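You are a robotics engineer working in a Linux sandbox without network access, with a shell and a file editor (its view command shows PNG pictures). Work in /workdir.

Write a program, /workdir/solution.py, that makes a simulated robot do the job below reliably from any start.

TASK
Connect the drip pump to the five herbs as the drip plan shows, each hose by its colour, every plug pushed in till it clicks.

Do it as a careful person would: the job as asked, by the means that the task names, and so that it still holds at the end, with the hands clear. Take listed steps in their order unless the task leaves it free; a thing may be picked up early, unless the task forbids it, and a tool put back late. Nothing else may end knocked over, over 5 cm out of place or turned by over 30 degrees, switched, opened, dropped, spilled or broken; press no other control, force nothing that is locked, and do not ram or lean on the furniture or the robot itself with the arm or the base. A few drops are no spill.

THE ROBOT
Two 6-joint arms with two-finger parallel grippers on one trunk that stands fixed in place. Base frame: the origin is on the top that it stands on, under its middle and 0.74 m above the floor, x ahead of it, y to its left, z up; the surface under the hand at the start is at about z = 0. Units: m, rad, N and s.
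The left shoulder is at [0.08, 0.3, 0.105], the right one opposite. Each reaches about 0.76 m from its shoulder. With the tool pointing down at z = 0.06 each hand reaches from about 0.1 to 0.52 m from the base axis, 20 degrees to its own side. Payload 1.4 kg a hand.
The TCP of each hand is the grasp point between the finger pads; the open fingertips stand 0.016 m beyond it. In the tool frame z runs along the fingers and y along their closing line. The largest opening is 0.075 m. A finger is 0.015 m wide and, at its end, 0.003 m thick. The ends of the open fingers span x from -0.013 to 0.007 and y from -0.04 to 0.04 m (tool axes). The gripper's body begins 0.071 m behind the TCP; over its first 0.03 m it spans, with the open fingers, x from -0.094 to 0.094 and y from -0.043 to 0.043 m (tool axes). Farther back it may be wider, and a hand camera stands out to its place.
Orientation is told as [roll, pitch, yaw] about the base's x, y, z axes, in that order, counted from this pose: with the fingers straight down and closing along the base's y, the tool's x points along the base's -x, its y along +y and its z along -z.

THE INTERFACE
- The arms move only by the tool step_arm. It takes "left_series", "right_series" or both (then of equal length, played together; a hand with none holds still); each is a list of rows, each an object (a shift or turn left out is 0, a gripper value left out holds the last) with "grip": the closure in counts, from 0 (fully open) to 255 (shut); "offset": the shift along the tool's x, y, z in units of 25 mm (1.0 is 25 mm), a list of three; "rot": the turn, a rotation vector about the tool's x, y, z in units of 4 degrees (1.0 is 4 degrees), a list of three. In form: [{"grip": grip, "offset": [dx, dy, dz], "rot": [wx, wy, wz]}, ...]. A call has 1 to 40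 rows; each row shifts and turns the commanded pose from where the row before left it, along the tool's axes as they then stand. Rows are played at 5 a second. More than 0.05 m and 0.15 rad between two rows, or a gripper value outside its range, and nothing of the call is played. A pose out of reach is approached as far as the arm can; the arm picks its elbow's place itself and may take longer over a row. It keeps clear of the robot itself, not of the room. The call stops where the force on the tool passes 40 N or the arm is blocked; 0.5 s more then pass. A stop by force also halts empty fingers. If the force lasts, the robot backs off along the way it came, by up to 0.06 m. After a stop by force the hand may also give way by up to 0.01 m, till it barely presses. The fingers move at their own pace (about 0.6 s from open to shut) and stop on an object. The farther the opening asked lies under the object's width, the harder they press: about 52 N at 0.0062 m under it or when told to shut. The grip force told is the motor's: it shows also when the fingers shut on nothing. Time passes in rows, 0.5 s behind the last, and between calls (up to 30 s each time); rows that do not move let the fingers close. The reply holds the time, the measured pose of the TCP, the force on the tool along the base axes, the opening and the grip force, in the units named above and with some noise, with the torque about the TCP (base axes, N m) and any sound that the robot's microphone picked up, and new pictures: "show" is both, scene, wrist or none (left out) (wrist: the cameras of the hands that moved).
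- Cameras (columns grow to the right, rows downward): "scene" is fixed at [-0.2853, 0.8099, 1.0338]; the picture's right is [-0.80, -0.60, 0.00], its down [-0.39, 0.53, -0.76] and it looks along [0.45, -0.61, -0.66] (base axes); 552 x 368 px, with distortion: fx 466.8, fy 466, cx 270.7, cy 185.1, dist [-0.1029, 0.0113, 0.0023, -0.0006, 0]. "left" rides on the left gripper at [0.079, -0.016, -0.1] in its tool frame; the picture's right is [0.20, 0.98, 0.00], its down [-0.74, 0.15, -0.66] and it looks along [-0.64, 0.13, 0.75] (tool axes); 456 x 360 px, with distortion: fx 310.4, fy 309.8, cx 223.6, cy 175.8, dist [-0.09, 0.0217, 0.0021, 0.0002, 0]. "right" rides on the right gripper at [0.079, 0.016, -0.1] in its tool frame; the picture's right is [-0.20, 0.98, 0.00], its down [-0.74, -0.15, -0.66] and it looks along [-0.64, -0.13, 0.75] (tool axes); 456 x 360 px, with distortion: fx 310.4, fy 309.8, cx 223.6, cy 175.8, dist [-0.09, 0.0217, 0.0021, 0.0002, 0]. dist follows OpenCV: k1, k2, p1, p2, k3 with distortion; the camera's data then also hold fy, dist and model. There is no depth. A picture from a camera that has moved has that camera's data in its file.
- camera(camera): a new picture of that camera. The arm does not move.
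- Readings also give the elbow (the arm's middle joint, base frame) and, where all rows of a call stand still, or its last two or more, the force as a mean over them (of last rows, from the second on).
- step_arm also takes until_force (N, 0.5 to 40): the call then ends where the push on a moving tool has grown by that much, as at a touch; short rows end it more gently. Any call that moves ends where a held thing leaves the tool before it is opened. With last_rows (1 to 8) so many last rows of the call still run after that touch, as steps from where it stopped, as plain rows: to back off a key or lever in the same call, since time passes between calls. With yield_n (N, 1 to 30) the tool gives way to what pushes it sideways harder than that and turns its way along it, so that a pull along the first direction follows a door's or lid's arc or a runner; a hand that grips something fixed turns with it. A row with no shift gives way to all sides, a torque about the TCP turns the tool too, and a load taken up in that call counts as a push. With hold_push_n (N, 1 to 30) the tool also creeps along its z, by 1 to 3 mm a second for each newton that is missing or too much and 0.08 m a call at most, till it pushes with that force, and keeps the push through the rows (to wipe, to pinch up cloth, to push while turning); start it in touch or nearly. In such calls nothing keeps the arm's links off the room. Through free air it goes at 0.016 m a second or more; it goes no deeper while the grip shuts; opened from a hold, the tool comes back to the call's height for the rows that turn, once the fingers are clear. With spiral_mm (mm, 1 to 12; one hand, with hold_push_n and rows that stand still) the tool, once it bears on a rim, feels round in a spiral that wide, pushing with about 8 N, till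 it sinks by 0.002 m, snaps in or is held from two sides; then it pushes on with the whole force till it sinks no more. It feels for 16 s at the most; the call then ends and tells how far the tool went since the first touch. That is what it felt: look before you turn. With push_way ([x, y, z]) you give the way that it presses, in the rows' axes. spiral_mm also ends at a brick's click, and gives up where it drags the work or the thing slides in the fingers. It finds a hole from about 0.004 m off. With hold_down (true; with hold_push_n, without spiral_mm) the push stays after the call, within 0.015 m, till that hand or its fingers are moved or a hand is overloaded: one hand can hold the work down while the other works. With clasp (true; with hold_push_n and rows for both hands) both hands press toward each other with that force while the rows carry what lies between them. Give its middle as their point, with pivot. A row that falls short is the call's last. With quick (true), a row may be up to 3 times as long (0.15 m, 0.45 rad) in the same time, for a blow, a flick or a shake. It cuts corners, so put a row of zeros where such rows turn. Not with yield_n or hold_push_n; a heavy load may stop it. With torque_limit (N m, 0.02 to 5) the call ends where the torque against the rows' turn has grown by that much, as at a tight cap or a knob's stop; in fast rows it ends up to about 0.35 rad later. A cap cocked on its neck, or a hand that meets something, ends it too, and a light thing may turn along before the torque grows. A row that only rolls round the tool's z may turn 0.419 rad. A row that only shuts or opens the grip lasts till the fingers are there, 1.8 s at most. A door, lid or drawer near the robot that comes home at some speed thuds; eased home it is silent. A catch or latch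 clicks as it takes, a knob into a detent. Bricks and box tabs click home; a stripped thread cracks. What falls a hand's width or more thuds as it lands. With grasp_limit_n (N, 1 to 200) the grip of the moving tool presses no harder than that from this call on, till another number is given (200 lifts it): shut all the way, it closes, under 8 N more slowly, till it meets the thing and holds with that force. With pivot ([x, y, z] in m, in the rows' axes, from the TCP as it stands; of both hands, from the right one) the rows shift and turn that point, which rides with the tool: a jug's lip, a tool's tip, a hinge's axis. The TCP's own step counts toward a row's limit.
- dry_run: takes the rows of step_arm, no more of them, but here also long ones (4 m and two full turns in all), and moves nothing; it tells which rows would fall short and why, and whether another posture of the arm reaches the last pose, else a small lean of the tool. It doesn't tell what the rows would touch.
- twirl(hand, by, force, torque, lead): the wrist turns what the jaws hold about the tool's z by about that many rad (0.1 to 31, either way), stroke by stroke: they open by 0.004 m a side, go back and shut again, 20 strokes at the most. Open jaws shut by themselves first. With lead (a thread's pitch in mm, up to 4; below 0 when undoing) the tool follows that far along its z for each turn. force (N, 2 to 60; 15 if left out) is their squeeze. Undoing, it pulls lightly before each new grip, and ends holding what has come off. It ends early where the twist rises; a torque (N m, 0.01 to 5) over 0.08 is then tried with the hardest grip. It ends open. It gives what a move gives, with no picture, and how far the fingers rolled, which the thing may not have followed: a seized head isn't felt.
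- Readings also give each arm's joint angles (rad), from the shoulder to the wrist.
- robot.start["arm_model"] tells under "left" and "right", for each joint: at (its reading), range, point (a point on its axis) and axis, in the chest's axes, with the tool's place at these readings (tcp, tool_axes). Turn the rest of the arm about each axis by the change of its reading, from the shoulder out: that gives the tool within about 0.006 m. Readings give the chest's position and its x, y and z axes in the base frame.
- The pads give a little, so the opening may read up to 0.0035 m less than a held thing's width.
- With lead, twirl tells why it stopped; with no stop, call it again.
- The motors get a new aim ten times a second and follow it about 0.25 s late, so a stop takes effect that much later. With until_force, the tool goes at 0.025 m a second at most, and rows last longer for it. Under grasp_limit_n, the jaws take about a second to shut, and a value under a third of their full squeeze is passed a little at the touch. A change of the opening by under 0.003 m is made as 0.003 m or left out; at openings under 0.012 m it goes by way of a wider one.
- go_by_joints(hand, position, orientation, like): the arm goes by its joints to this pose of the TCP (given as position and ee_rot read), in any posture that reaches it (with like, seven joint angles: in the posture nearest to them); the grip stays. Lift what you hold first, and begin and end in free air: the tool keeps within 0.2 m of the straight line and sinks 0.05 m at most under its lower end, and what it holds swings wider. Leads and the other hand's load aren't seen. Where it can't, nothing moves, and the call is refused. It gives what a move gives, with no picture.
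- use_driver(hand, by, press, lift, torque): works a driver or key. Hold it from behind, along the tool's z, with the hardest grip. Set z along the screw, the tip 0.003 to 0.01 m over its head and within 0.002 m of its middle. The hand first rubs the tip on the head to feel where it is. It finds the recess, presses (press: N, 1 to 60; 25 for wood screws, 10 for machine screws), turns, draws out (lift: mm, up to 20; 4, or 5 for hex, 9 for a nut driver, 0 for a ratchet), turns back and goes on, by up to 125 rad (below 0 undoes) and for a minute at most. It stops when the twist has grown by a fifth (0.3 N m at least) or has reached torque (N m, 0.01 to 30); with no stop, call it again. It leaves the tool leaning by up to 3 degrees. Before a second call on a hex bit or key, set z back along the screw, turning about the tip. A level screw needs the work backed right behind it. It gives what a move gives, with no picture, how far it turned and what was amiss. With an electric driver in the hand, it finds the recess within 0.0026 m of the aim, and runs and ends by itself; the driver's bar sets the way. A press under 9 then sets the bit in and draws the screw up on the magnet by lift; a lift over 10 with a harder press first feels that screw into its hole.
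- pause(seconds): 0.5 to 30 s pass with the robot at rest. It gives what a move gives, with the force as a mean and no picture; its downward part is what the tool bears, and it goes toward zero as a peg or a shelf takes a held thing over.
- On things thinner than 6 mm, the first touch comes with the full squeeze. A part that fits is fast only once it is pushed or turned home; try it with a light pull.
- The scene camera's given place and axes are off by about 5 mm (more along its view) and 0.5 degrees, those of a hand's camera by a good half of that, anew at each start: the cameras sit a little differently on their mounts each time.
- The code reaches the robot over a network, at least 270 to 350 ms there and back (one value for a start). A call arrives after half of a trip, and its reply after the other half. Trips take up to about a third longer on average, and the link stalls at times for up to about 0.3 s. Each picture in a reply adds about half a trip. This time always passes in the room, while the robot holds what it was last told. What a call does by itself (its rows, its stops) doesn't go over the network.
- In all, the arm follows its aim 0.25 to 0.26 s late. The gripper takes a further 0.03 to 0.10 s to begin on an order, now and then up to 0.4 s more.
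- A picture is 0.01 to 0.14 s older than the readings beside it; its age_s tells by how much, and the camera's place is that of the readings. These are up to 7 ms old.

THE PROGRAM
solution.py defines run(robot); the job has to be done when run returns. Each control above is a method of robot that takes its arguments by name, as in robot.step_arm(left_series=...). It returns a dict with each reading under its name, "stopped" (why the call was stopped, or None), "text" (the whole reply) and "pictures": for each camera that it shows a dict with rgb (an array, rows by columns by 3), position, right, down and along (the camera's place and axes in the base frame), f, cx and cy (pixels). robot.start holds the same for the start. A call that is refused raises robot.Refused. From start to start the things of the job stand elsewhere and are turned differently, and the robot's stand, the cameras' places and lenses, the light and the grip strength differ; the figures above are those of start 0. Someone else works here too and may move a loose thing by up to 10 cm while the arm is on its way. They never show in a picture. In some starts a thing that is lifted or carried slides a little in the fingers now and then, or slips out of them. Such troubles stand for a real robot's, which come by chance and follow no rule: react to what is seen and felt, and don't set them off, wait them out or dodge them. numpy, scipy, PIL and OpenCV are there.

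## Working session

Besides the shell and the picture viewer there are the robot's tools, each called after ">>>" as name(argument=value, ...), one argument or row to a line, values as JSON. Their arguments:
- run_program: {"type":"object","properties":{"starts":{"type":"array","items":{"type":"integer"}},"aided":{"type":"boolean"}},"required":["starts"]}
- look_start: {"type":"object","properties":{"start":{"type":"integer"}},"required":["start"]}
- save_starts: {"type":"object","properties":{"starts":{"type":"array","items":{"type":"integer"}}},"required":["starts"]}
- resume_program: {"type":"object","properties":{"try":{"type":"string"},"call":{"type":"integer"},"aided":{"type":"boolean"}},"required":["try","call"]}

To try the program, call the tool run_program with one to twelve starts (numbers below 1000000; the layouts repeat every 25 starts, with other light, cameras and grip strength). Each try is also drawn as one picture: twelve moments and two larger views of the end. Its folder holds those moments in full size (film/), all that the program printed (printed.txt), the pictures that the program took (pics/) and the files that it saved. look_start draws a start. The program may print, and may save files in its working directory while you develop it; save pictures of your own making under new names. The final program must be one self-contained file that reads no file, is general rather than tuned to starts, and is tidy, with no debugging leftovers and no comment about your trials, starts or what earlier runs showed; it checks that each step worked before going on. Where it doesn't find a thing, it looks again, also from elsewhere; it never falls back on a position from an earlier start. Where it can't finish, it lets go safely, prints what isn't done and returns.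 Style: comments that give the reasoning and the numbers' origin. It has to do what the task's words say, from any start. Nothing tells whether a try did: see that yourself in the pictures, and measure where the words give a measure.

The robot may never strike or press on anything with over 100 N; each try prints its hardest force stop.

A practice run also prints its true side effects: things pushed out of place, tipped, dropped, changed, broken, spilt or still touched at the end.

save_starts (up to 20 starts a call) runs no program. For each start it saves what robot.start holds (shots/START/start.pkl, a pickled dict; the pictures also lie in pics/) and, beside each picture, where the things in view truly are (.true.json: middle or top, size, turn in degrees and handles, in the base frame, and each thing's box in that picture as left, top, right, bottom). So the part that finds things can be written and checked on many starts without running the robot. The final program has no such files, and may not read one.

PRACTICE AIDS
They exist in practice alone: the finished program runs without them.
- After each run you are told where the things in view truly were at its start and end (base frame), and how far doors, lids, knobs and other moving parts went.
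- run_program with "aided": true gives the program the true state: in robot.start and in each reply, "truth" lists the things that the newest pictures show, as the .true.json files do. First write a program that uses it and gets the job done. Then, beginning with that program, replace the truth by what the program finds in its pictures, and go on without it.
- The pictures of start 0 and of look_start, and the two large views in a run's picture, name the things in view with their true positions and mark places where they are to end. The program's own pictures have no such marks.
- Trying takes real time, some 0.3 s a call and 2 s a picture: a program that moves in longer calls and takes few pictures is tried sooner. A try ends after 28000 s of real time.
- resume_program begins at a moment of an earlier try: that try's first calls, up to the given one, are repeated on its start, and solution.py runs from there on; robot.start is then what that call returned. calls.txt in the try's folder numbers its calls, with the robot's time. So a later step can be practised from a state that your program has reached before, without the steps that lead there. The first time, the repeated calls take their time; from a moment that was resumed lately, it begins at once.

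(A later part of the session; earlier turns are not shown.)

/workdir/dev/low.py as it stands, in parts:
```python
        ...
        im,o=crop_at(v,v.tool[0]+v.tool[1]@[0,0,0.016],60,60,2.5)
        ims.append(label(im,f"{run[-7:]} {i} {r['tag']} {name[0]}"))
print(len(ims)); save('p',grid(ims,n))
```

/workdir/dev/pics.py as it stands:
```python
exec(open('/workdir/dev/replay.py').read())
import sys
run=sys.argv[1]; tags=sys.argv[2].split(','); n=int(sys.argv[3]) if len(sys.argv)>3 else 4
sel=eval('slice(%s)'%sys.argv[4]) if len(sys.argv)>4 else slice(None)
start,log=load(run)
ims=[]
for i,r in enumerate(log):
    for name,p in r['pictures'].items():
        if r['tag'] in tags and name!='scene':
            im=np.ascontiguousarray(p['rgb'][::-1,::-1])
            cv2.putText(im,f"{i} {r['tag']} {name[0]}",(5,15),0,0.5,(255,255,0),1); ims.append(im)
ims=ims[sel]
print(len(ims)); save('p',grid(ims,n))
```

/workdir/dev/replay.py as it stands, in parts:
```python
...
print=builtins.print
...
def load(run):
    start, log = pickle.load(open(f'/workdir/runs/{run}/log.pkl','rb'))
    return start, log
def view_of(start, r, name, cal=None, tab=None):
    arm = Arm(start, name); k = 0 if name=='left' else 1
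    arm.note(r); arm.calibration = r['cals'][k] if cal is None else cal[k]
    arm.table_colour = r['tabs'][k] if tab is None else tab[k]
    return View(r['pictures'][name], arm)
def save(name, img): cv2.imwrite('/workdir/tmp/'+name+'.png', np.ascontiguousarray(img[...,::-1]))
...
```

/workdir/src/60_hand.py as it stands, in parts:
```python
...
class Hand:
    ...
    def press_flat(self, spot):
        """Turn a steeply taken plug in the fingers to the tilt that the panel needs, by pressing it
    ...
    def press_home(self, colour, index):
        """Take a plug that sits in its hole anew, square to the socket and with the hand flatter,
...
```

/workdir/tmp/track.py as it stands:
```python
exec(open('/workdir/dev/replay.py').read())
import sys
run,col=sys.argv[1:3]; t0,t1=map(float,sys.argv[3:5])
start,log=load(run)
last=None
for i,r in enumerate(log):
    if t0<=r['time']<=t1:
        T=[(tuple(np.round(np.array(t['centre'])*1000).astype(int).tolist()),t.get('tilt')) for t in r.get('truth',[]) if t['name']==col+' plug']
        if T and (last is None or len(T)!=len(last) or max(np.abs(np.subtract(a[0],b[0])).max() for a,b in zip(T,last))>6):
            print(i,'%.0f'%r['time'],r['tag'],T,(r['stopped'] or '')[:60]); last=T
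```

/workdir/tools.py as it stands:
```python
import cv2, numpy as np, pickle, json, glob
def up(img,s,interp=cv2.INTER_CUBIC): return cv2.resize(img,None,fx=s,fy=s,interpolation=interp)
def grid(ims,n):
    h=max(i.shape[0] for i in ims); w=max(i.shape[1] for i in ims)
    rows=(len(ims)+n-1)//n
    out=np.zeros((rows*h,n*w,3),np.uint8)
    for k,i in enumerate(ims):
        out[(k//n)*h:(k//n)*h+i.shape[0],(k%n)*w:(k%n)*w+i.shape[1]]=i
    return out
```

```bash
cd /workdir && cat dev/trace.py | head -30; python3 dev/trace.py 027_start27 655 716 90; python3 dev/pics.py 027_start27 find,hover,near 4 "30,42"
```

```text
exec(open('/workdir/dev/replay.py').read())
import sys
run=sys.argv[1]; t0=float(sys.argv[2]); t1=float(sys.argv[3])
start,log=load(run)
arms=[Arm(start,n) for n in ('left','right')]
prev=None
for i,r in enumerate(log):
    if t0<=r['time']<=t1:
        s=f"{i} t{r['time']:.0f} {r['tag']:7s}"
        for k,a in enumerate(arms):
            a.note(r); a.calibration=r['cals'][k]
            if prev is None or np.abs(np.subtract(prev[a.name+'_joint angles'],r[a.name+'_joint angles'])).max()>0.003 or abs(prev[a.name+'_finger_gap']-a.opening)>0.002:
                aim=r['aims'][k]; p,ax=a.pose
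                s+=f" {a.name[0]} {np.round(p*1000).astype(int)} q{np.round(a.q,2)} lag {np.linalg.norm(aim[0]-a.read[0])*1000:.0f}mm {np.degrees(np.linalg.norm(turn_vector(aim[1]@a.read[1].T))):.0f}d g{a.opening*1000:.0f} F{np.round(r[a.name+'_ft_force']).astype(int)}"
        extra=[l for l in r['text'].splitlines() if not l.startswith(('left_','right_','time','chest','picture'))]
        print(s, (' | '.join(extra))[:int(sys.argv[4]) if len(sys.argv)>4 else 150])
    prev=r
245 t662 hover   l [323 124  81] q[ 0.53  0.06  1.94  0.88  1.23 -0.92] lag 10mm 1d g23 F[0 0 1] left joints allow a turn about the tool's z of: [1.047, -3.142]
246 t664 near    l [325 127  39] q[ 0.53  0.11  2.06  0.72  1.24 -0.95] lag 14mm 1d g23 F[-2  1  2] left joints allow a turn about the tool's z of: [1.047, -3.142]
247 t666 near    l [327 129  37] q[ 0.52  0.11  2.06  0.71  1.24 -0.95] lag 11mm 1d g23 F[-4  1  0] left joints allow a turn about the tool's z of: [1.047, -3.142]
248 t668 down    l [328 126  24] q[ 0.52  0.13  2.1   0.65  1.23 -0.96] lag 15mm 1d g24 F[ 0  2 14] left joints allow a turn about the tool's z of: [1.047, -3.142]
249 t670 shut    l [328 124  24] q[ 0.52  0.13  2.1   0.64  1.22 -0.96] lag 15mm 1d g15 F[ 1  1 12] left joints allow a turn about the tool's z of: [1.047, -3.142]
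250 t671 shut    left joints allow a turn about the tool's z of: [1.047, -3.142]
251 t674 put     l [320 252 111] q[-0.04 -0.28  2.17  0.96  0.95 -1.44] lag 140mm 19d g14 F[ 0 -2 -2] left joints allow a turn about the tool's z of: [0.524, -3.84] | heard: thud | stops so fa
252 t675 put     l [318 251 111] q[-0.04 -0.28  2.17  0.97  0.94 -1.45] lag 2mm 1d g0 F[-4  0 -2] stops so far: 1, the hardest at 47 N
253 t677 put     l [318 252 110] q[-0.05 -0.28  2.17  0.97  0.94 -1.45] lag 2mm 1d g23 F[-3  0 -2] left joints allow a turn about the tool's z of: [0.524, -3.84] | stops so far: 1, the hard
254 t678 away    l [307 252 144] q[-0.05 -0.33  2.08  1.11  0.94 -1.45] lag 1mm 0d g23 F[-1 -2 -4] left joints allow a turn about the tool's z of: [0.524, -3.84] | stops so far: 1, the hard
255 t683 find    l [188 335 150] q[-0.26 -0.56  2.12  1.36  1.54 -0.14] lag 3mm 1d g75 F[3 1 2] left joints allow a turn about the tool's z of: [2.269, -2.618] | stops so far: 1, the har
256 t686 find    l [199 536 189] q[-1.06 -0.18  1.75  1.15  1.53 -0.08] lag 4mm 2d g75 F[-1 -2 -2] left joints allow a turn about the tool's z of: [2.094, -2.269] | stops so far: 1, the har
257 t694 hover   l [198 538 189] q[-1.06 -0.18  1.75  1.15  1.54 -0.06] lag 3mm 1d g75 F[-1 -3 -2] r [344 215  66] q[ 0.97  1.02  0.62  0.95  1.11 -0.62] lag 15mm 2d g22 F[6 9 1] right joints allow a turn about the tool's z of: [0.349, -1.396] | stops so far: 1, the ha
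258 t696 near    r [332 228  40] q[ 1.    0.99  0.8   0.76  1.1  -0.62] lag 14mm 2d g22 F[-3 -2 -2] right joints allow a turn about the tool's z of: [2.793, -1.396] | stops so far: 1, the ha
259 t696 near    right joints allow a turn about the tool's z of: [2.793, -1.396] | stops so far: 1, the ha
260 t699 down    r [332 228  22] q[ 1.    0.99  0.86  0.7   1.11 -0.61] lag 10mm 0d g22 F[-5 -9  0] right joints allow a turn about the tool's z of: [2.618, -1.396] | stops so far: 1, the ha
261 t700 shut    r [333 229  23] q[ 1.    1.    0.85  0.7   1.1  -0.6 ] lag 10mm 0d g14 F[ -6 -10   0] right joints allow a turn about the tool's z of: [2.618, -1.396] | stops so far: 1, the ha
262 t701 shut    r [332 229  23] q[ 1.    0.99  0.86  0.7   1.11 -0.6 ] lag 9mm 0d g15 F[2 2 3] right joints allow a turn about the tool's z of: [2.618, -1.396] | stops so far: 1, the ha
263 t707 put     r [322 -62  42] q[0.83 0.01 2.27 0.24 1.91 0.44] lag 3mm 1d g15 F[-1  1  3] right joints allow a turn about the tool's z of: [1.571, -2.618] | stops so far: 1, the ha
264 t709 put     r [331 -55  30] q[0.83 0.05 2.31 0.11 1.92 0.44] lag 16mm 3d g15 F[-3  0 10] right joints allow a turn about the tool's z of: [1.571, -2.618] | stops so far: 1, the ha
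265 t710 put     r [330 -54  29] q[0.83 0.06 2.31 0.11 1.92 0.44] lag 16mm 3d g23 F[-2  0  6] right joints allow a turn about the tool's z of: [1.571, -2.618] | stops so far: 1, the ha
266 t712 away    r [325 -56  62] q[ 0.84 -0.03  2.25  0.25  1.93  0.45] lag 7mm 0d g23 F[ 0 -1 -3] right joints allow a turn about the tool's z of: [1.571, -2.618] | stops so far: 1, the ha
267 t715 find    r [273 -91 149] q[0.76 0.09 1.63 1.24 1.64 0.32] lag 7mm 2d g75 F[-3 -3 -2] right joints allow a turn about the tool's z of: [1.745, -2.443] | stops so far: 1, the ha
12
```

```bash
cd /workdir && python3 - <<'EOF'
exec(open('/workdir/dev/replay.py').read())
start,log=load('027_start27')
ims=[]
for i in (245,247,255,257,259,267,276,297):
    r=log[i]
    for name,p in r['pictures'].items():
        im=np.ascontiguousarray(p['rgb'][::-1,::-1])
        cv2.putText(im,f"{i} {r['tag']} {name[0]}",(5,15),0,0.5,(255,255,0),1); ims.append(im)
save('p',grid(ims,4))
for i in (250,251):
    print(i,[(t['name'],t['centre'],t.get('tilt')) for t in log[i]['truth'] if 'plug' in t['name']])
print(log[251]['text'][-900:])
EOF
```

```text
250 [('blue plug', [0.419, 0.38, 0.05], 91), ('blue plug', [0.418, 0.081, 0.049], 92), ('yellow plug', [0.149, -0.236, 0.008], 90), ('red plug', [0.332, 0.128, 0.012], 101), ('red plug', [0.261, -0.331, 0.009], 84), ('white plug', [0.419, 0.179, 0.05], 91), ('white plug', [0.419, -0.04, 0.05], 91), ('green plug', [0.419, -0.08, 0.05], 91), ('green plug', [0.419, -0.28, 0.05], 91)]
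251 [('blue plug', [0.419, 0.38, 0.05], 91), ('blue plug', [0.418, 0.081, 0.05], 90), ('yellow plug', [0.149, -0.236, 0.008], 90), ('red plug', [0.333, 0.234, 0.009], 89), ('red plug', [0.284, -0.217, 0.011], 77), ('white plug', [0.419, 0.18, 0.05], 91), ('white plug', [0.419, -0.04, 0.049], 92), ('green plug', [0.419, -0.079, 0.05], 90), ('green plug', [0.419, -0.279, 0.05], 91)]
1, -1.8, -2.1]
left_ft_torque: [-0.06, 0.07, -0.01]
left_finger_gap: 0.0136
left_grasp_force: 0.0
left_joint angles: [-0.042, -0.276, 0.0, 2.173, 0.962, 0.946, -1.442]
left_elbow: [0.0079, 0.298, 0.3589]
right_position: [0.2012, -0.5366, 0.1863]
right_ee_rot: [-0.002, -0.412, -0.988]
right_ft_force: [-0.6, -1.0, 0.0]
right_ft_torque: [-0.01, -0.02, -0.02]
right_finger_gap: 0.0225
right_grasp_force: 0.0
right_joint angles: [-1.037, -0.173, 0.0, 1.747, 1.155, 1.553, -0.044]
right_elbow: [0.0472, -0.2779, 0.365]
left joints allow a turn about the tool's z of: [0.524, -3.84]
chest position: [-0.0002, 0.0001, 0.1052]
chest axes: [[1.0, 0.0001, 0.0], [-0.0001, 1.0, 0.0], [0.0, 0.0, 1.0]]
heard: thud
stops so far: 1, the hardest at 47 N
stopped in row 11 (left hand): the force on the tool passed its limit at 47 N (the readings are from after the stop); the commanded pose is now the measured one
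```

View /workdir/tmp/p.png

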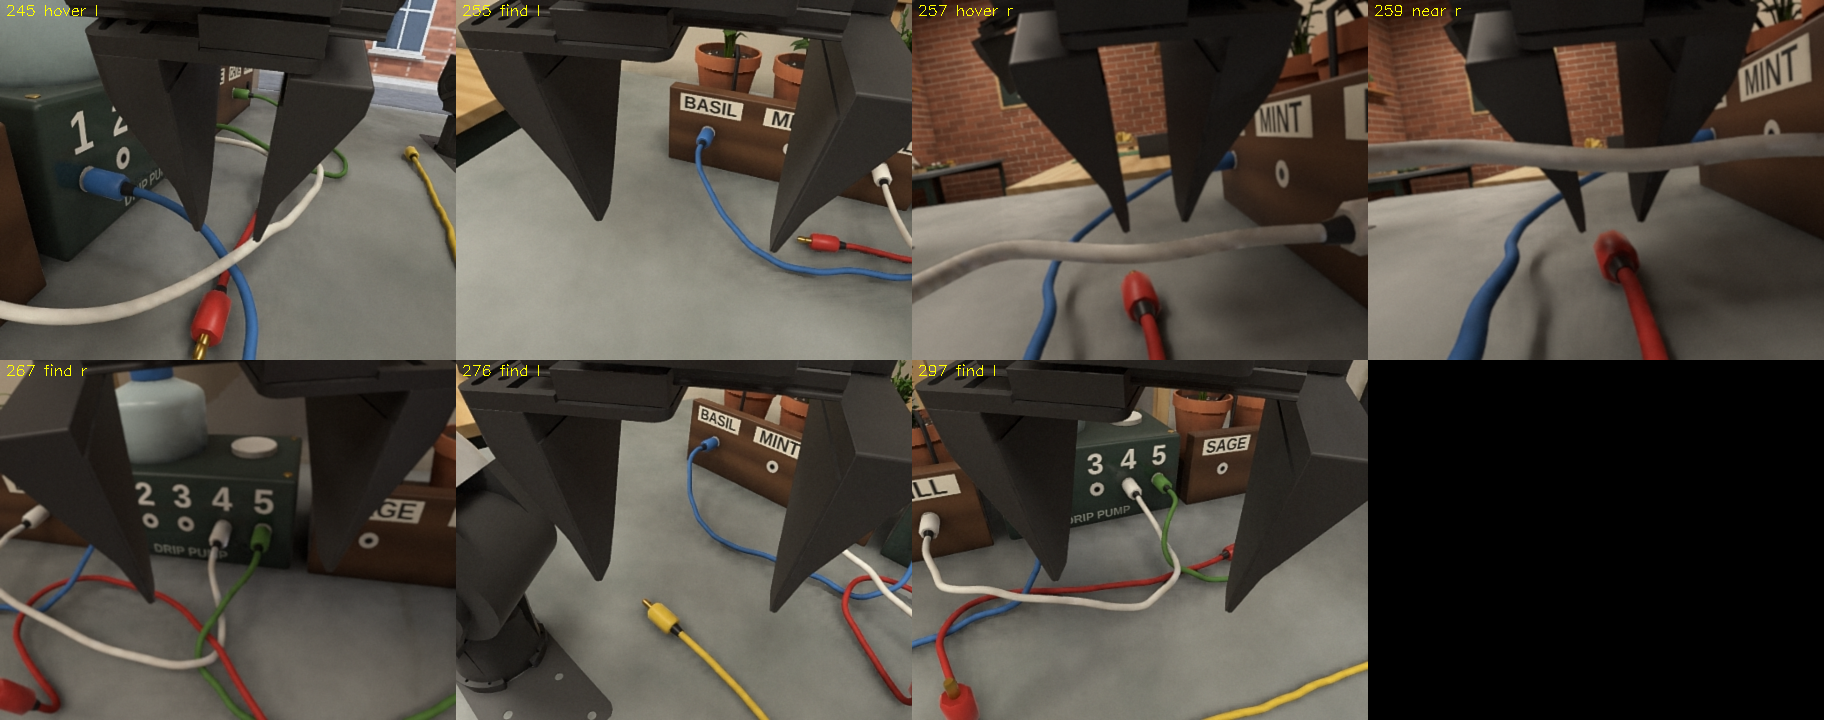

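```bash
cd /workdir
grep -vE "^(     F|      settle|    ring|   (expect|ring|now|seen|near|miss|fit|pressed|out lag|no route|tight|not adm|in hand|slid))" runs/027_start39/dbg.txt | cut -c1-140 | head -50; python3 tmp/track.py 027_start39 red 100 900 | head -30; python3 - <<'EOF'
exec(open('/workdir/dev/replay.py').read())
start,log=load('027_start39')
print([(i,round(r['time'])) for i,r in enumerate(log) if r['tag']=='find' and r['pictures']][:60])
EOF
```

```text
fit [0.3  0.32] [0.41806991 0.00225832 0.05      ] 0.0037957658651635168
plugs ['green [ 266. -284.   11.] yaw -110 pitch 0.0 q 0.00', 'blue [ 353. -324.    8.] yaw -64 pitch 0.0 q 0.00', 'red [353. 249.   9.] yaw
plan [(np.int32(269), np.int32(57), np.int32(265), np.int32(40))] [(np.int32(214), np.int32(201), np.int32(130), np.int32(27)), (np.int32(46
socket 9 green t 112
  found green [ 269. -283.    8.] yaw -109 pitch 0.0 q 0.00 match 0.88 0.71 0.28 moved 4
  take right seat [-0.3  0.  13.9] tilt 7.3 skew 0.0 roll -12 onward green [ 240. -330.    8.] yaw -60 pitch 0.0 q 0.00 t 116
   spiral None tip [ -5.    0.4 -16.6] twist [-0.8 13.4  0.8] F [ 0. -0. -1.]  [ 2.1 -1.8 -4.6]
   spiral sank tip [ 6.  -1.7 -0.4] twist [1.7 8.3 0.5] F [-1.  0. -0.]  [ 5.2 -0.6  1.6]
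socket 4 green t 221
  found green [366.  78.   8.] yaw 56 pitch 0.0 q 0.00 match 0.87 0.65 0.63 moved 16
  take right seat [-1.3  0.  16. ] tilt 41.0 skew 0.0 roll 0 onward None t 225
   spiral sank tip [ 0.5 -0.6 -3.7] twist [-2.4  6.5  1.7] F [-1.  0. -1.]  [5.3 2.1 0.7]
socket 6 red t 277
  found red [354. 251.   8.] yaw 86 pitch 0.0 q 0.00 match 0.89 0.49 0.47 moved 2
  take left seat [-0.4  0.  15.8] tilt 22.0 skew 0.0 roll -12 onward red [330. 240.   8.] yaw 45 pitch 0.0 q 0.00 t 286
   spiral sank tip [ 7.5 -3.2 -0.8] twist [4.2 7.7 0.4] F [-4.  2. -0.]  [ 6.3 -1.4  1.4]
socket 2 red t 356
  check 2 red [400.   3.  50.] yaw -2 pitch 0.9 q 0.40 out 4.1 share 0.00 ERR [-38. 124. -14.] pitch -16.1
  check 2 red [400.   1.  50.] yaw 1 pitch 0.5 q 0.38 out 3.8 share 0.00 ERR [-38. 122. -14.] pitch -16.5
Trying again: the red hose cannot be reached.
  check 2 red [400.   1.  50.] yaw 1 pitch 0.1 q 0.37 out 3.7 share 0.00 ERR [-38. 122. -14.] pitch -16.9
  check 2 red [401.   4.  50.] yaw -1 pitch 0.6 q 0.41 out 3.2 share 0.00 ERR [-37. 124. -14.] pitch -16.4
Trying again: the red hose cannot be reached.
  check 2 red [399.   1.  50.] yaw 1 pitch 0.5 q 0.39 out 4.7 share 0.00 ERR [-39. 122. -14.] pitch -16.5
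  check 2 red [400.   4.  50.] yaw -2 pitch 0.4 q 0.39 out 3.6 share 0.00 ERR [-38. 125. -14.] pitch -16.6
Trying again: the red hose cannot be reached.
  check 2 red [400.   2.  50.] yaw 0 pitch 0.3 q 0.39 out 4.0 share 0.00 ERR [-38. 123. -14.] pitch -16.7
  check 2 red [400.   4.  50.] yaw -2 pitch 1.0 q 0.40 out 4.2 share 0.01 ERR [-38. 124. -14.] pitch -16.0
Trying again: the red hose cannot be reached.
  check 2 red [400.   2.  50.] yaw 0 pitch 0.4 q 0.38 out 4.1 share 0.00 ERR [-38. 123. -14.] pitch -16.6
  check 2 red [400.   3.  50.] yaw -1 pitch 0.8 q 0.39 out 4.0 share 0.00 ERR [-38. 124. -14.] pitch -16.2
Trying again: the red hose cannot be reached.
  check 2 red [400.   2.  50.] yaw 1 pitch 0.4 q 0.39 out 4.2 share 0.00 ERR [-38. 123. -14.] pitch -16.6
  check 2 red [400.   4.  50.] yaw -2 pitch 0.7 q 0.40 out 3.7 share 0.00 ERR [-38. 125. -14.] pitch -16.3
Trying again: the red hose cannot be reached.
  check 2 red [399.   2.  50.] yaw 0 pitch 0.4 q 0.38 out 5.0 share 0.00 ERR [-39. 123. -14.] pitch -16.6
  check 2 red [401.   3.  50.] yaw -1 pitch 0.4 q 0.41 out 3.3 share 0.00 ERR [-37. 124. -14.] pitch -16.6
Trying again: the red hose cannot be reached.
  check 2 red [401.   2.  50.] yaw -1 pitch 0.2 q 0.37 out 3.3 share 0.00 ERR [-37. 123. -14.] pitch -16.8
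  check 2 red [402.  -0.  50.] yaw 1 pitch 0.4 q 0.34 out 2.3 share 0.00 ERR [-36. 121. -14.] pitch -16.6
Trying again: the red hose cannot be reached.
  check 2 red [400.   1.  50.] yaw 0 pitch 0.4 q 0.38 out 4.1 share 0.00 ERR [-38. 122. -14.] pitch -16.6
  check 2 red [400.   4.  50.] yaw -2 pitch 1.1 q 0.39 out 4.0 share 0.00 ERR [-38. 125. -14.] pitch -15.9
Trying again: the red hose cannot be reached.
  check 2 red [400.   1.  50.] yaw 0 pitch 0.3 q 0.36 out 3.8 share 0.00 ERR [-38. 122. -14.] pitch -16.7
  check 2 red [399.   3.  50.] yaw -1 pitch 0.9 q 0.38 out 4.6 share 0.01 ERR [-39. 124. -14.] pitch -16.1
Trying again: the red hose cannot be reached.
socket 5 blue t 1127
  found blue [229.  72.   8.] yaw 72 pitch 0.0 q 0.00 match 0.88 0.66 0.57 moved 59
  take left seat [-1.3  0.  13.4] tilt 22.0 skew -0.0 roll 0 rev hand over blue [240. 375.   8.] yaw 105 pitch 0.0 q 0.00 t 1136
30 112 plan [((367, 250, 8), 90), ((468, -138, 123), 135)] 
87 259 spiral [((367, 251, 8), 90), ((467, -135, 116), 141)] stopped in row 3 (right hand): it sank and bears again, or i
105 300 shut [((367, 251, 8), 90), ((494, -134, 74), 115)] 
107 305 put [((345, 242, 29), 108), ((477, -137, 73), 110)] 
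108 307 put [((349, 241, 12), 108), ((477, -137, 73), 109)] 
114 318 carry [((386, 273, 49), 89), ((457, -122, 65), 107)] 
116 321 low [((394, 272, 38), 90), ((456, -122, 65), 107)] 
118 325 before [((403, 278, 49), 91), ((456, -121, 65), 107)] 
121 342 spiral [((417, 280, 51), 87), ((455, -121, 64), 107)] stopped in row 3 (left hand): it sank and bears again, or is
[(31, 116), (72, 225), (99, 286), (131, 364), (132, 367), (133, 373), (134, 376), (135, 379), (137, 387), (139, 395), (140, 400), (141, 405), (142, 408), (144, 414), (145, 418), (146, 423), (147, 426), (152, 450), (153, 452), (154, 455), (155, 458), (156, 461), (157, 464), (158, 467), (159, 471), (160, 476), (161, 480), (162, 483), (164, 492), (165, 497), (166, 501), (167, 504), (171, 524), (172, 527), (173, 530), (174, 532), (175, 536), (176, 538), (177, 541), (178, 545), (179, 550), (180, 554), (181, 557), (183, 567), (184, 571), (185, 575), (186, 578), (190, 598), (191, 600), (192, 604), (193, 607), (194, 610), (195, 612), (196, 615), (197, 619), (198, 624), (199, 628), (200, 631), (202, 640), (203, 644)]
```

```bash
cd /workdir && cat > dev/idx.py <<'EOF'
exec(open('/workdir/dev/replay.py').read())
import sys
start,log=load(sys.argv[1]); ims=[]
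for i in map(int,sys.argv[2].split(',')):
    r=log[i]
    for name,p in r['pictures'].items():
        im=np.ascontiguousarray(p['rgb'][::-1,::-1])
        cv2.putText(im,f"{i} {r['tag']} {name[0]}",(5,15),0,0.5,(255,255,0),1); ims.append(im)
save('p',grid(ims,int(sys.argv[3]) if len(sys.argv)>3 else 4))
EOF
python3 dev/idx.py 027_start39 31,131,132,133,152,153,154,155; python3 - <<'EOF'
exec(open('/workdir/dev/replay.py').read())
start,log=load('027_start39')
for t in log[0]['truth']+start['truth']: print(t['name'],t.get('centre'),t.get('top'),t.get('size'))
EOF
```

```text
blue hose [0.294, -0.106, 0.006] None None
blue plug [0.365, -0.327, 0.008] None [0.016, 0.016, 0.047]
yellow hose [0.151, -0.083, 0.004] None None
yellow plug [0.138, 0.151, 0.008] None [0.016, 0.016, 0.047]
yellow plug [0.166, -0.317, 0.008] None [0.016, 0.016, 0.047]
red hose [0.384, 0.026, 0.023] None None
red plug [0.367, 0.25, 0.008] None [0.016, 0.016, 0.047]
red plug [0.468, -0.138, 0.123] None [0.016, 0.016, 0.047]
white hose [0.203, -0.004, 0.004] None None
white plug [0.252, 0.225, 0.008] None [0.016, 0.016, 0.047]
white plug [0.14, -0.23, 0.008] None [0.016, 0.016, 0.047]
green hose [0.349, -0.066, 0.006] None None
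green plug [0.388, 0.165, 0.008] None [0.016, 0.016, 0.047]
green plug [0.277, -0.289, 0.008] None [0.016, 0.016, 0.047]
blue hose [0.294, -0.106, 0.006] None None
blue plug [0.365, -0.327, 0.008] None [0.016, 0.016, 0.047]
yellow hose [0.151, -0.083, 0.004] None None
yellow plug [0.138, 0.151, 0.008] None [0.016, 0.016, 0.047]
yellow plug [0.166, -0.317, 0.008] None [0.016, 0.016, 0.047]
red hose [0.384, 0.026, 0.023] None None
red plug [0.367, 0.25, 0.008] None [0.016, 0.016, 0.047]
red plug [0.468, -0.138, 0.123] None [0.016, 0.016, 0.047]
white hose [0.203, -0.004, 0.004] None None
white plug [0.252, 0.225, 0.008] None [0.016, 0.016, 0.047]
white plug [0.14, -0.23, 0.008] None [0.016, 0.016, 0.047]
green hose [0.349, -0.066, 0.006] None None
green plug [0.388, 0.165, 0.008] None [0.016, 0.016, 0.047]
green plug [0.277, -0.289, 0.008] None [0.016, 0.016, 0.047]
```

View /workdir/tmp/p.png

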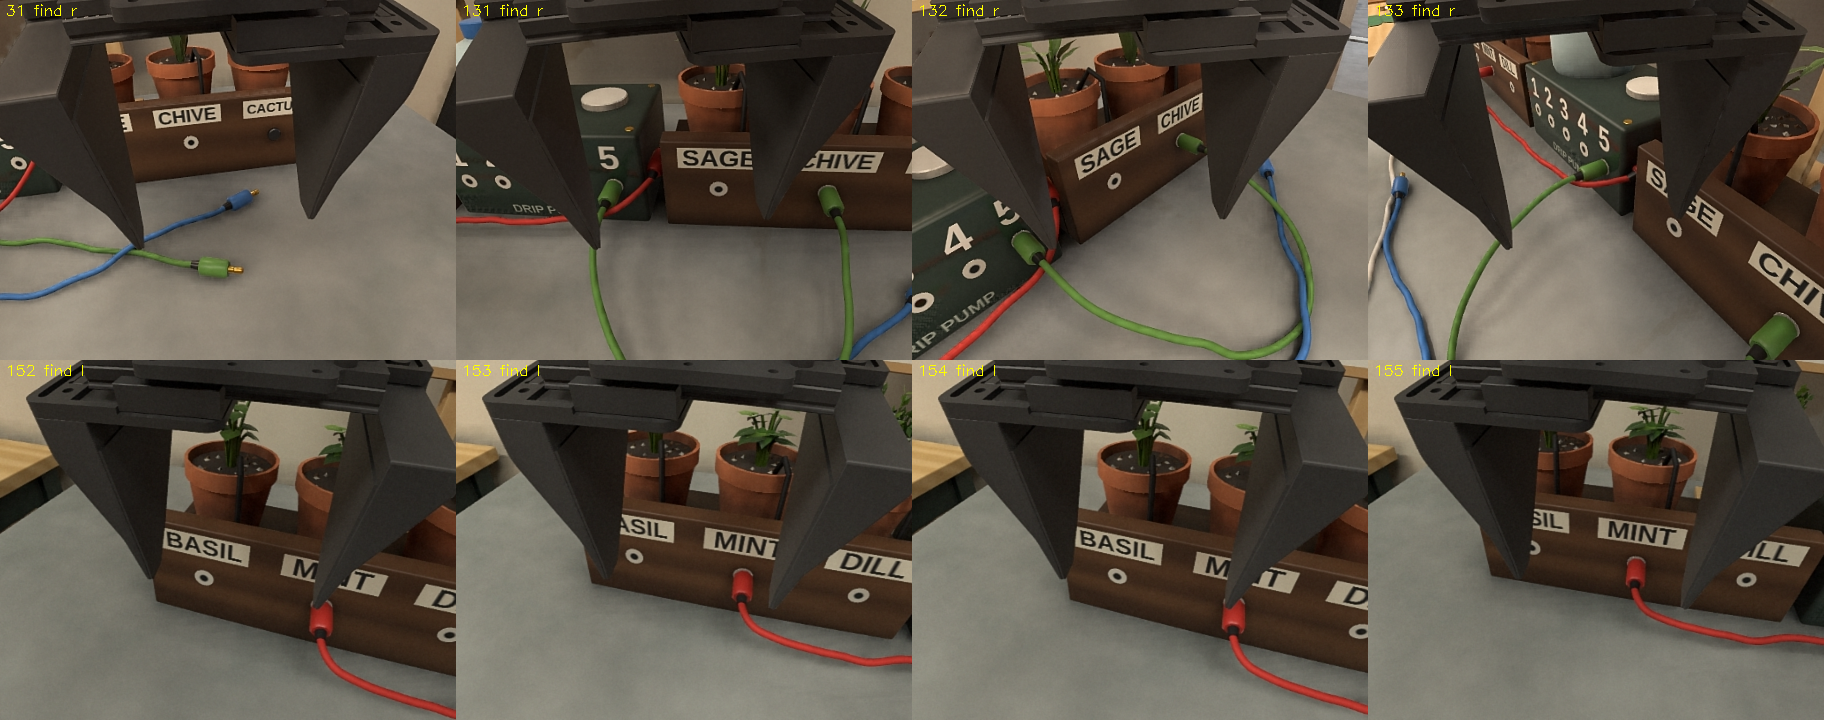

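```bash
cd /workdir && grep -vE "^(     F|      settle|    ring|   (expect|ring|now|seen|near|miss|fit|pressed|out lag|no route|tight|not adm|in hand|slid|spiral))" runs/027_start48/dbg.txt | cut -c1-130 | awk '/^socket|check|Trying|Letting|regrasp/' | uniq -c | sed -n 1,75p; python3 - <<'EOF'
exec(open('/workdir/dev/replay.py').read())
import sys
for run in sorted(glob.glob('/workdir/runs/027_*')):
    start,log=load(os.path.basename(run))
    for i,r in enumerate(log):
        h=[l for l in r['text'].splitlines() if l.startswith('heard') and ('pop' in l or 'rip' in l)]
        if h and not r['pictures']: print(run[-7:],i,round(r['time']),r['tag'],h)
EOF
```

```text
      1 socket 5 blue t 115
      1 socket 0 blue t 251
      1    regrasp miss [-0.1 -0.1  0.2]
      1 socket 9 green t 332
      1 socket 4 green t 397
      1 socket 6 red t 460
      7 Trying again: the red plug does not find its hole.
      1 Trying again: the red plug sits badly in the fingers.
      2 Trying again: the red plug does not find its hole.
      1 socket 2 red t 2561
      1   check 2 red [411.   6.  50.] yaw -1 pitch 0.6 q 0.36 out 3.8 share 0.00 ERR [  51. -218.   42.] pitch -0.4
      1   check 2 red [412.   4.  50.] yaw 0 pitch -0.3 q 0.37 out 2.5 share 0.00 ERR [  53. -220.   42.] pitch -1.3
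      1   check 2 red [411.   6.  50.] yaw -1 pitch 0.6 q 0.37 out 3.7 share 0.00 ERR [ 158. -319.   41.] pitch 4.6
      1   check 2 red [412.   4.  50.] yaw 0 pitch 0.0 q 0.37 out 2.5 share 0.00 ERR [ 160. -321.   41.] pitch 4.0
      1 Trying again: the red hose cannot be reached.
      1   check 2 red [411.   6.  50.] yaw -0 pitch 0.4 q 0.35 out 3.5 share 0.00 ERR [ 158. -319.   41.] pitch 4.4
      1   check 2 red [413.   5.  50.] yaw 0 pitch -0.4 q 0.38 out 2.0 share 0.00 ERR [ 160. -320.   41.] pitch 3.6
      1 Trying again: the red hose cannot be reached.
      1   check 2 red [411.   5.  50.] yaw -2 pitch 0.5 q 0.37 out 3.5 share 0.00 ERR [ 158. -320.   41.] pitch 4.5
      1   check 2 red [411.   3.  50.] yaw 2 pitch -0.0 q 0.38 out 4.0 share 0.00 ERR [ 158. -322.   41.] pitch 4.0
      1 Trying again: the red hose cannot be reached.
      1   check 2 red [411.   6.  50.] yaw -1 pitch 0.4 q 0.36 out 3.3 share 0.00 ERR [ 159. -319.   41.] pitch 4.4
      1   check 2 red [411.   5.  50.] yaw -0 pitch 0.0 q 0.38 out 3.3 share 0.00 ERR [ 159. -320.   41.] pitch 4.0
      1 Trying again: the red hose cannot be reached.
      1   check 2 red [411.   6.  50.] yaw -2 pitch 1.1 q 0.41 out 3.9 share 0.00 ERR [ 158. -319.   41.] pitch 5.1
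      1   check 2 red [411.   5.  50.] yaw -1 pitch 0.1 q 0.39 out 3.5 share 0.00 ERR [ 158. -320.   41.] pitch 4.1
      1 Trying again: the red hose cannot be reached.
      1   check 2 red [411.   6.  50.] yaw -1 pitch 1.0 q 0.40 out 3.6 share 0.00 ERR [ 158. -319.   41.] pitch 5.0
      1   check 2 red [411.   3.  50.] yaw 2 pitch -0.0 q 0.40 out 3.7 share 0.00 ERR [ 158. -322.   41.] pitch 4.0
      1 Trying again: the red hose cannot be reached.
      1   check 2 red [411.   6.  50.] yaw -2 pitch 1.0 q 0.40 out 4.0 share 0.00 ERR [ 158. -319.   41.] pitch 5.0
      1   check 2 red [411.   3.  50.] yaw 1 pitch 0.3 q 0.38 out 4.1 share 0.00 ERR [ 158. -322.   41.] pitch 4.3
      1 Trying again: the red hose cannot be reached.
      1   check 2 red [411.   6.  50.] yaw -1 pitch 1.0 q 0.40 out 3.6 share 0.00 ERR [ 158. -319.   41.] pitch 5.0
      1   check 2 red [411.   5.  50.] yaw -0 pitch 0.3 q 0.38 out 3.8 share 0.00 ERR [ 158. -320.   41.] pitch 4.3
      1 Trying again: the red hose cannot be reached.
      1   check 2 red [411.   6.  50.] yaw -0 pitch 1.2 q 0.38 out 3.8 share 0.00 ERR [ 158. -319.   41.] pitch 5.2
      1   check 2 red [411.   5.  50.] yaw -1 pitch 0.4 q 0.39 out 3.4 share 0.00 ERR [ 159. -320.   41.] pitch 4.4
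      1 Trying again: the red hose cannot be reached.
      1 socket 7 white t 3566
      2 Trying again: the white plug is not where it was seen.
      1 socket 3 white t 3767
      1 socket 8 yellow t 3819
      1    regrasp miss [-0.4  0.1  0.3]
      1 Trying again: the fingers did not close on the yellow plug alone.
      1   check 8 yellow [ 411. -176.   50.] yaw -0 pitch 0.4 q 0.21 out 4.2 share 0.00 ERR [ 92. 124.  42.] pitch 0.4
      1 Trying again: the yellow plug has dropped out of its socket.
      1 Trying again: the yellow plug does not find its hole.
      1 Trying again: the right arm stopped in row 6 (right hand): the held thing left the tool; the commanded pose is now the measured on
      1 Trying again: the right arm stopped in row 4 (right hand): the arm was blocked; the commanded pose is now the measured one.
      4 Trying again: the yellow plug does not find its hole.
      1 socket 1 yellow t 5018
      3 Trying again: the yellow plug sits badly in the fingers.
      1   check 9 green [ 417. -275.   50.] yaw 1 pitch -0.5 q 0.57 out -0.9 share 0.92 ERR [3. 5. 0.] pitch -1.5
      1   check 4 green [415. -76.  50.] yaw 0 pitch -0.5 q 0.60 out 0.3 share 0.94 ERR [2. 4. 1.] pitch -2.5
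      1   check 3 white [416. -37.  50.] yaw 1 pitch -0.1 q 0.71 out -1.1 share 0.78 ERR [2. 3. 0.] pitch -1.1
      1   check 1 yellow [414.  44.  50.] yaw -0 pitch -0.9 q 0.66 out 0.8 share 0.87 ERR [ 1.  4. -0.] pitch -1.9
      1   check 0 blue [414.  83.  50.] yaw -0 pitch 0.4 q 0.59 out -0.1 share 0.75 ERR [1. 3. 1.] pitch -1.6
      1   check 7 white [416. 185.  50.] yaw 0 pitch 0.1 q 0.62 out -2.2 share 0.75 ERR [2. 5. 0.] pitch -0.9
      1   check 5 blue [411. 384.  50.] yaw 0 pitch 0.2 q 0.20 out 1.5 share 0.00 ERR [ -3. 304.   1.] pitch -1.8
      1 socket 5 blue t 5251
      1   check 5 blue [411. 385.  50.] yaw 0 pitch -0.3 q 0.19 out 1.0 share 0.00 ERR [ -2. 305.   1.] pitch -2.3
      1   check 5 blue [405. 384.  50.] yaw 0 pitch -0.3 q 0.22 out 7.4 share 0.00 ERR [ -8. 304.  -0.] pitch -1.3
      1   check 5 blue [412. 385.  50.] yaw -0 pitch -0.1 q 0.22 out 1.0 share 0.00 ERR [ -0. 305.   0.] pitch -1.1
      1   check 5 blue [405. 384.  50.] yaw -0 pitch -0.2 q 0.22 out 7.8 share 0.00 ERR [ -7. 304.  -0.] pitch -1.2
      1   check 5 blue [411. 383.  50.] yaw 0 pitch -0.0 q 0.19 out 1.1 share 0.00 ERR [ -0. 303.   0.] pitch -1.0
      1   check 5 blue [411. 384.  50.] yaw -0 pitch 0.1 q 0.21 out 1.6 share 0.00 ERR [ -1. 304.   0.] pitch -0.9
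      1   check 5 blue [405. 384.  50.] yaw -0 pitch -0.4 q 0.22 out 7.0 share 0.00 ERR [ -6. 304.  -0.] pitch -1.4
      1   check 5 blue [412. 385.  50.] yaw 0 pitch -0.1 q 0.19 out 0.8 share 0.00 ERR [  0. 305.   0.] pitch -1.1
      1   check 5 blue [405. 384.  50.] yaw 1 pitch -0.2 q 0.22 out 7.8 share 0.00 ERR [ -7. 305.  -0.] pitch -1.2
      1 socket 0 blue t 6240
      1 socket 9 green t 6240
      1 socket 4 green t 6240
      1 socket 6 red t 6240
      1 socket 2 red t 6362
start39 836 2482 put ['heard: pop']
start48 1042 2677 put ['heard: pop']
```

```bash
cd /workdir && python3 dev/trace.py 027_start48 2660 2685 1 | cut -c1-200; python3 tmp/track.py 027_start48 blue 2560 2760 | head; python3 tmp/track.py 027_start48 red 2500 2760 | head -12;  python3 dev/trace.py 027_start39 2465 2490 1 | cut -c1-200; python3 - <<'EOF'
exec(open('/workdir/dev/replay.py').read())
start,log=load('027_start48')
idx=[i for i,r in enumerate(log) if r['pictures'] and 2561<r['time']<2760]
print([(i,log[i]['tag']) for i in idx])
EOF
```

```text
1034 t2664 hover   l [336 339  70] q[-0.13 -0.    2.05  0.89  1.74  0.74] lag 0mm 0d g23 F[1 0 2] l
1035 t2667 hose    l [331 339  37] q[-0.13  0.02  2.16  0.75  1.74  0.73] lag 2mm 1d g23 F[-1  0  2] l
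1036 t2668 hose    l [332 337  36] q[-0.13  0.02  2.16  0.75  1.74  0.73] lag 4mm 1d g23 F[-5 -1  0] l
1037 t2668 hose    l
1038 t2671 hose    l [334 339  23] q[-0.13  0.05  2.2   0.68  1.75  0.73] lag 6mm 0d g23 F[-1 -1 24] l
1039 t2672 hose    l [329 343  23] q[-0.13  0.05  2.19  0.71  1.77  0.71] lag 10mm 2d g4 F[-6 -1 22] l
1040 t2673 hose    l [329 342  23] q[-0.13  0.04  2.19  0.7   1.77  0.72] lag 9mm 2d g5 F[-3  1 22] l
1041 t2674 put     l [329 343  25] q[-0.13  0.04  2.19  0.7   1.77  0.71] lag 2mm 0d g5 F[-2  0  8] s
1042 t2677 put     l [175 398  44] q[-0.68 -0.51  2.53  0.91  1.72  0.63] lag 5mm 1d g5 F[0 0 1] l
1043 t2679 put     l [176 399  24] q[-0.69 -0.48  2.6   0.81  1.72  0.63] lag 4mm 1d g5 F[ 0 -1  7] l
1044 t2681 put     l [176 399  25] q[-0.68 -0.48  2.6   0.81  1.72  0.63] lag 4mm 1d g23 F[ 0 -1  0] l
1045 t2682 away    l [165 401  59] q[-0.74 -0.57  2.5   0.98  1.72  0.59] lag 3mm 1d g23 F[ 1 -2 -4] l
1008 2561 away [((419, 380, 50), 91), ((419, 80, 50), 91)] 
1024 2624 find [((419, 80, 50), 91)] 
1025 2626 find [((419, 380, 50), 91), ((419, 80, 50), 91)] 
1026 2631 check [((419, 80, 50), 91)] 
1030 2648 find [((419, 380, 50), 91), ((419, 80, 50), 91)] 
1031 2651 find [((419, 80, 50), 91)] 
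1033 2660 find [((419, 380, 50), 91), ((419, 80, 50), 91)] 
1038 2671 hose [((419, 80, 50), 91)] 
1056 2728 find [((129, 354, 8), 88), ((419, 81, 50), 90)] 
1061 2745 find [((419, 81, 50), 90)] 
984 2502 push [((561, 589, 8), 90), ((416, 280, 49), 93)] 
988 2511 out [((561, 589, 9), 92), ((404, 279, 50), 93)] 
989 2513 out [((558, 588, 9), 93), ((392, 279, 51), 93)] 
991 2516 low [((558, 586, 9), 92), ((393, 275, 36), 92)] 
993 2518 before [((557, 587, 9), 92), ((401, 278, 54), 92)] 
994 2534 spiral [((559, 587, 9), 91), ((416, 280, 52), 85)] stopped in row 3 (left hand): the force on the tool passed i
1003 2552 out [((560, 589, 9), 92), ((405, 280, 50), 93)] 
1004 2554 out [((559, 589, 9), 93), ((394, 281, 51), 93)] 
1005 2556 put [((547, 567, 9), 93), ((341, 283, 30), 91)] 
1006 2558 put [((547, 568, 8), 91), ((345, 282, 12), 91)] 
1008 2561 away [((547, 568, 8), 91), ((365, 224, 8), 91)] 
1042 2677 put [((429, 556, 9), 91), ((258, 324, 9), 86)] 
828 t2469 hover   r [381 109  75] q[ 0.96  0.87  0.77  1.1   1.6  -0.65] lag 4mm 1d g23 F[0 2 3] r
829 t2472 hose    r [369 107  35] q[ 0.98  0.82  1.02  0.91  1.62 -0.66] lag 9mm 2d g23 F[8 5 2] r
830 t2474 hose    r [367 111  37] q[ 0.99  0.82  1.01  0.91  1.61 -0.64] lag 12mm 3d g23 F[7 4 3] r
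831 t2474 hose    r
832 t2476 hose    r [368 112  22] q[ 0.99  0.82  1.08  0.84  1.62 -0.66] lag 13mm 3d g23 F[4 0 6] r
833 t2477 hose    r [371 114  22] q[ 0.99  0.83  1.07  0.83  1.62 -0.66] lag 13mm 3d g3 F[ 0 -7  3] r
834 t2478 hose    r [371 113  22] q[ 0.99  0.83  1.08  0.83  1.62 -0.66] lag 13mm 4d g5 F[ 0 -5  3] r
835 t2479 put     r [372 111  22] q[ 0.99  0.82  1.08  0.83  1.63 -0.66] lag 3mm 1d g5 F[3 5 3] 
836 t2482 put     r [288 115  41] q[ 1.11  0.79  1.04  1.04  1.59 -0.45] lag 26mm 7d g5 F[9 2 2] r
837 t2484 put     r [288 114  27] q[ 1.11  0.79  1.09  0.99  1.59 -0.45] lag 26mm 7d g5 F[ 5 -6  4] r
838 t2485 put     r [289 112  27] q[ 1.11  0.79  1.09  1.    1.6  -0.46] lag 29mm 8d g22 F[ 7 -8  5] r
839 t2487 away    r [287 110  60] q[ 1.12  0.77  1.    1.1   1.64 -0.46] lag 10mm 3d g23 F[ 6  2 -1] r
[(1010, 'find'), (1011, 'find'), (1012, 'find'), (1013, 'find'), (1014, 'find'), (1015, 'find'), (1016, 'find'), (1017, 'find'), (1019, 'find'), (1021, 'find'), (1023, 'find'), (1024, 'find'), (1025, 'find'), (1026, 'check'), (1028, 'check'), (1029, 'find'), (1030, 'find'), (1031, 'find'), (1033, 'find'), (1034, 'hover'), (1037, 'hose'), (1046, 'find'), (1047, 'find'), (1048, 'find'), (1049, 'find'), (1050, 'find'), (1052, 'find'), (1053, 'find'), (1055, 'find'), (1056, 'find'), (1058, 'find'), (1059, 'find'), (1061, 'find'), (1062, 'find'), (1063, 'check')]
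```

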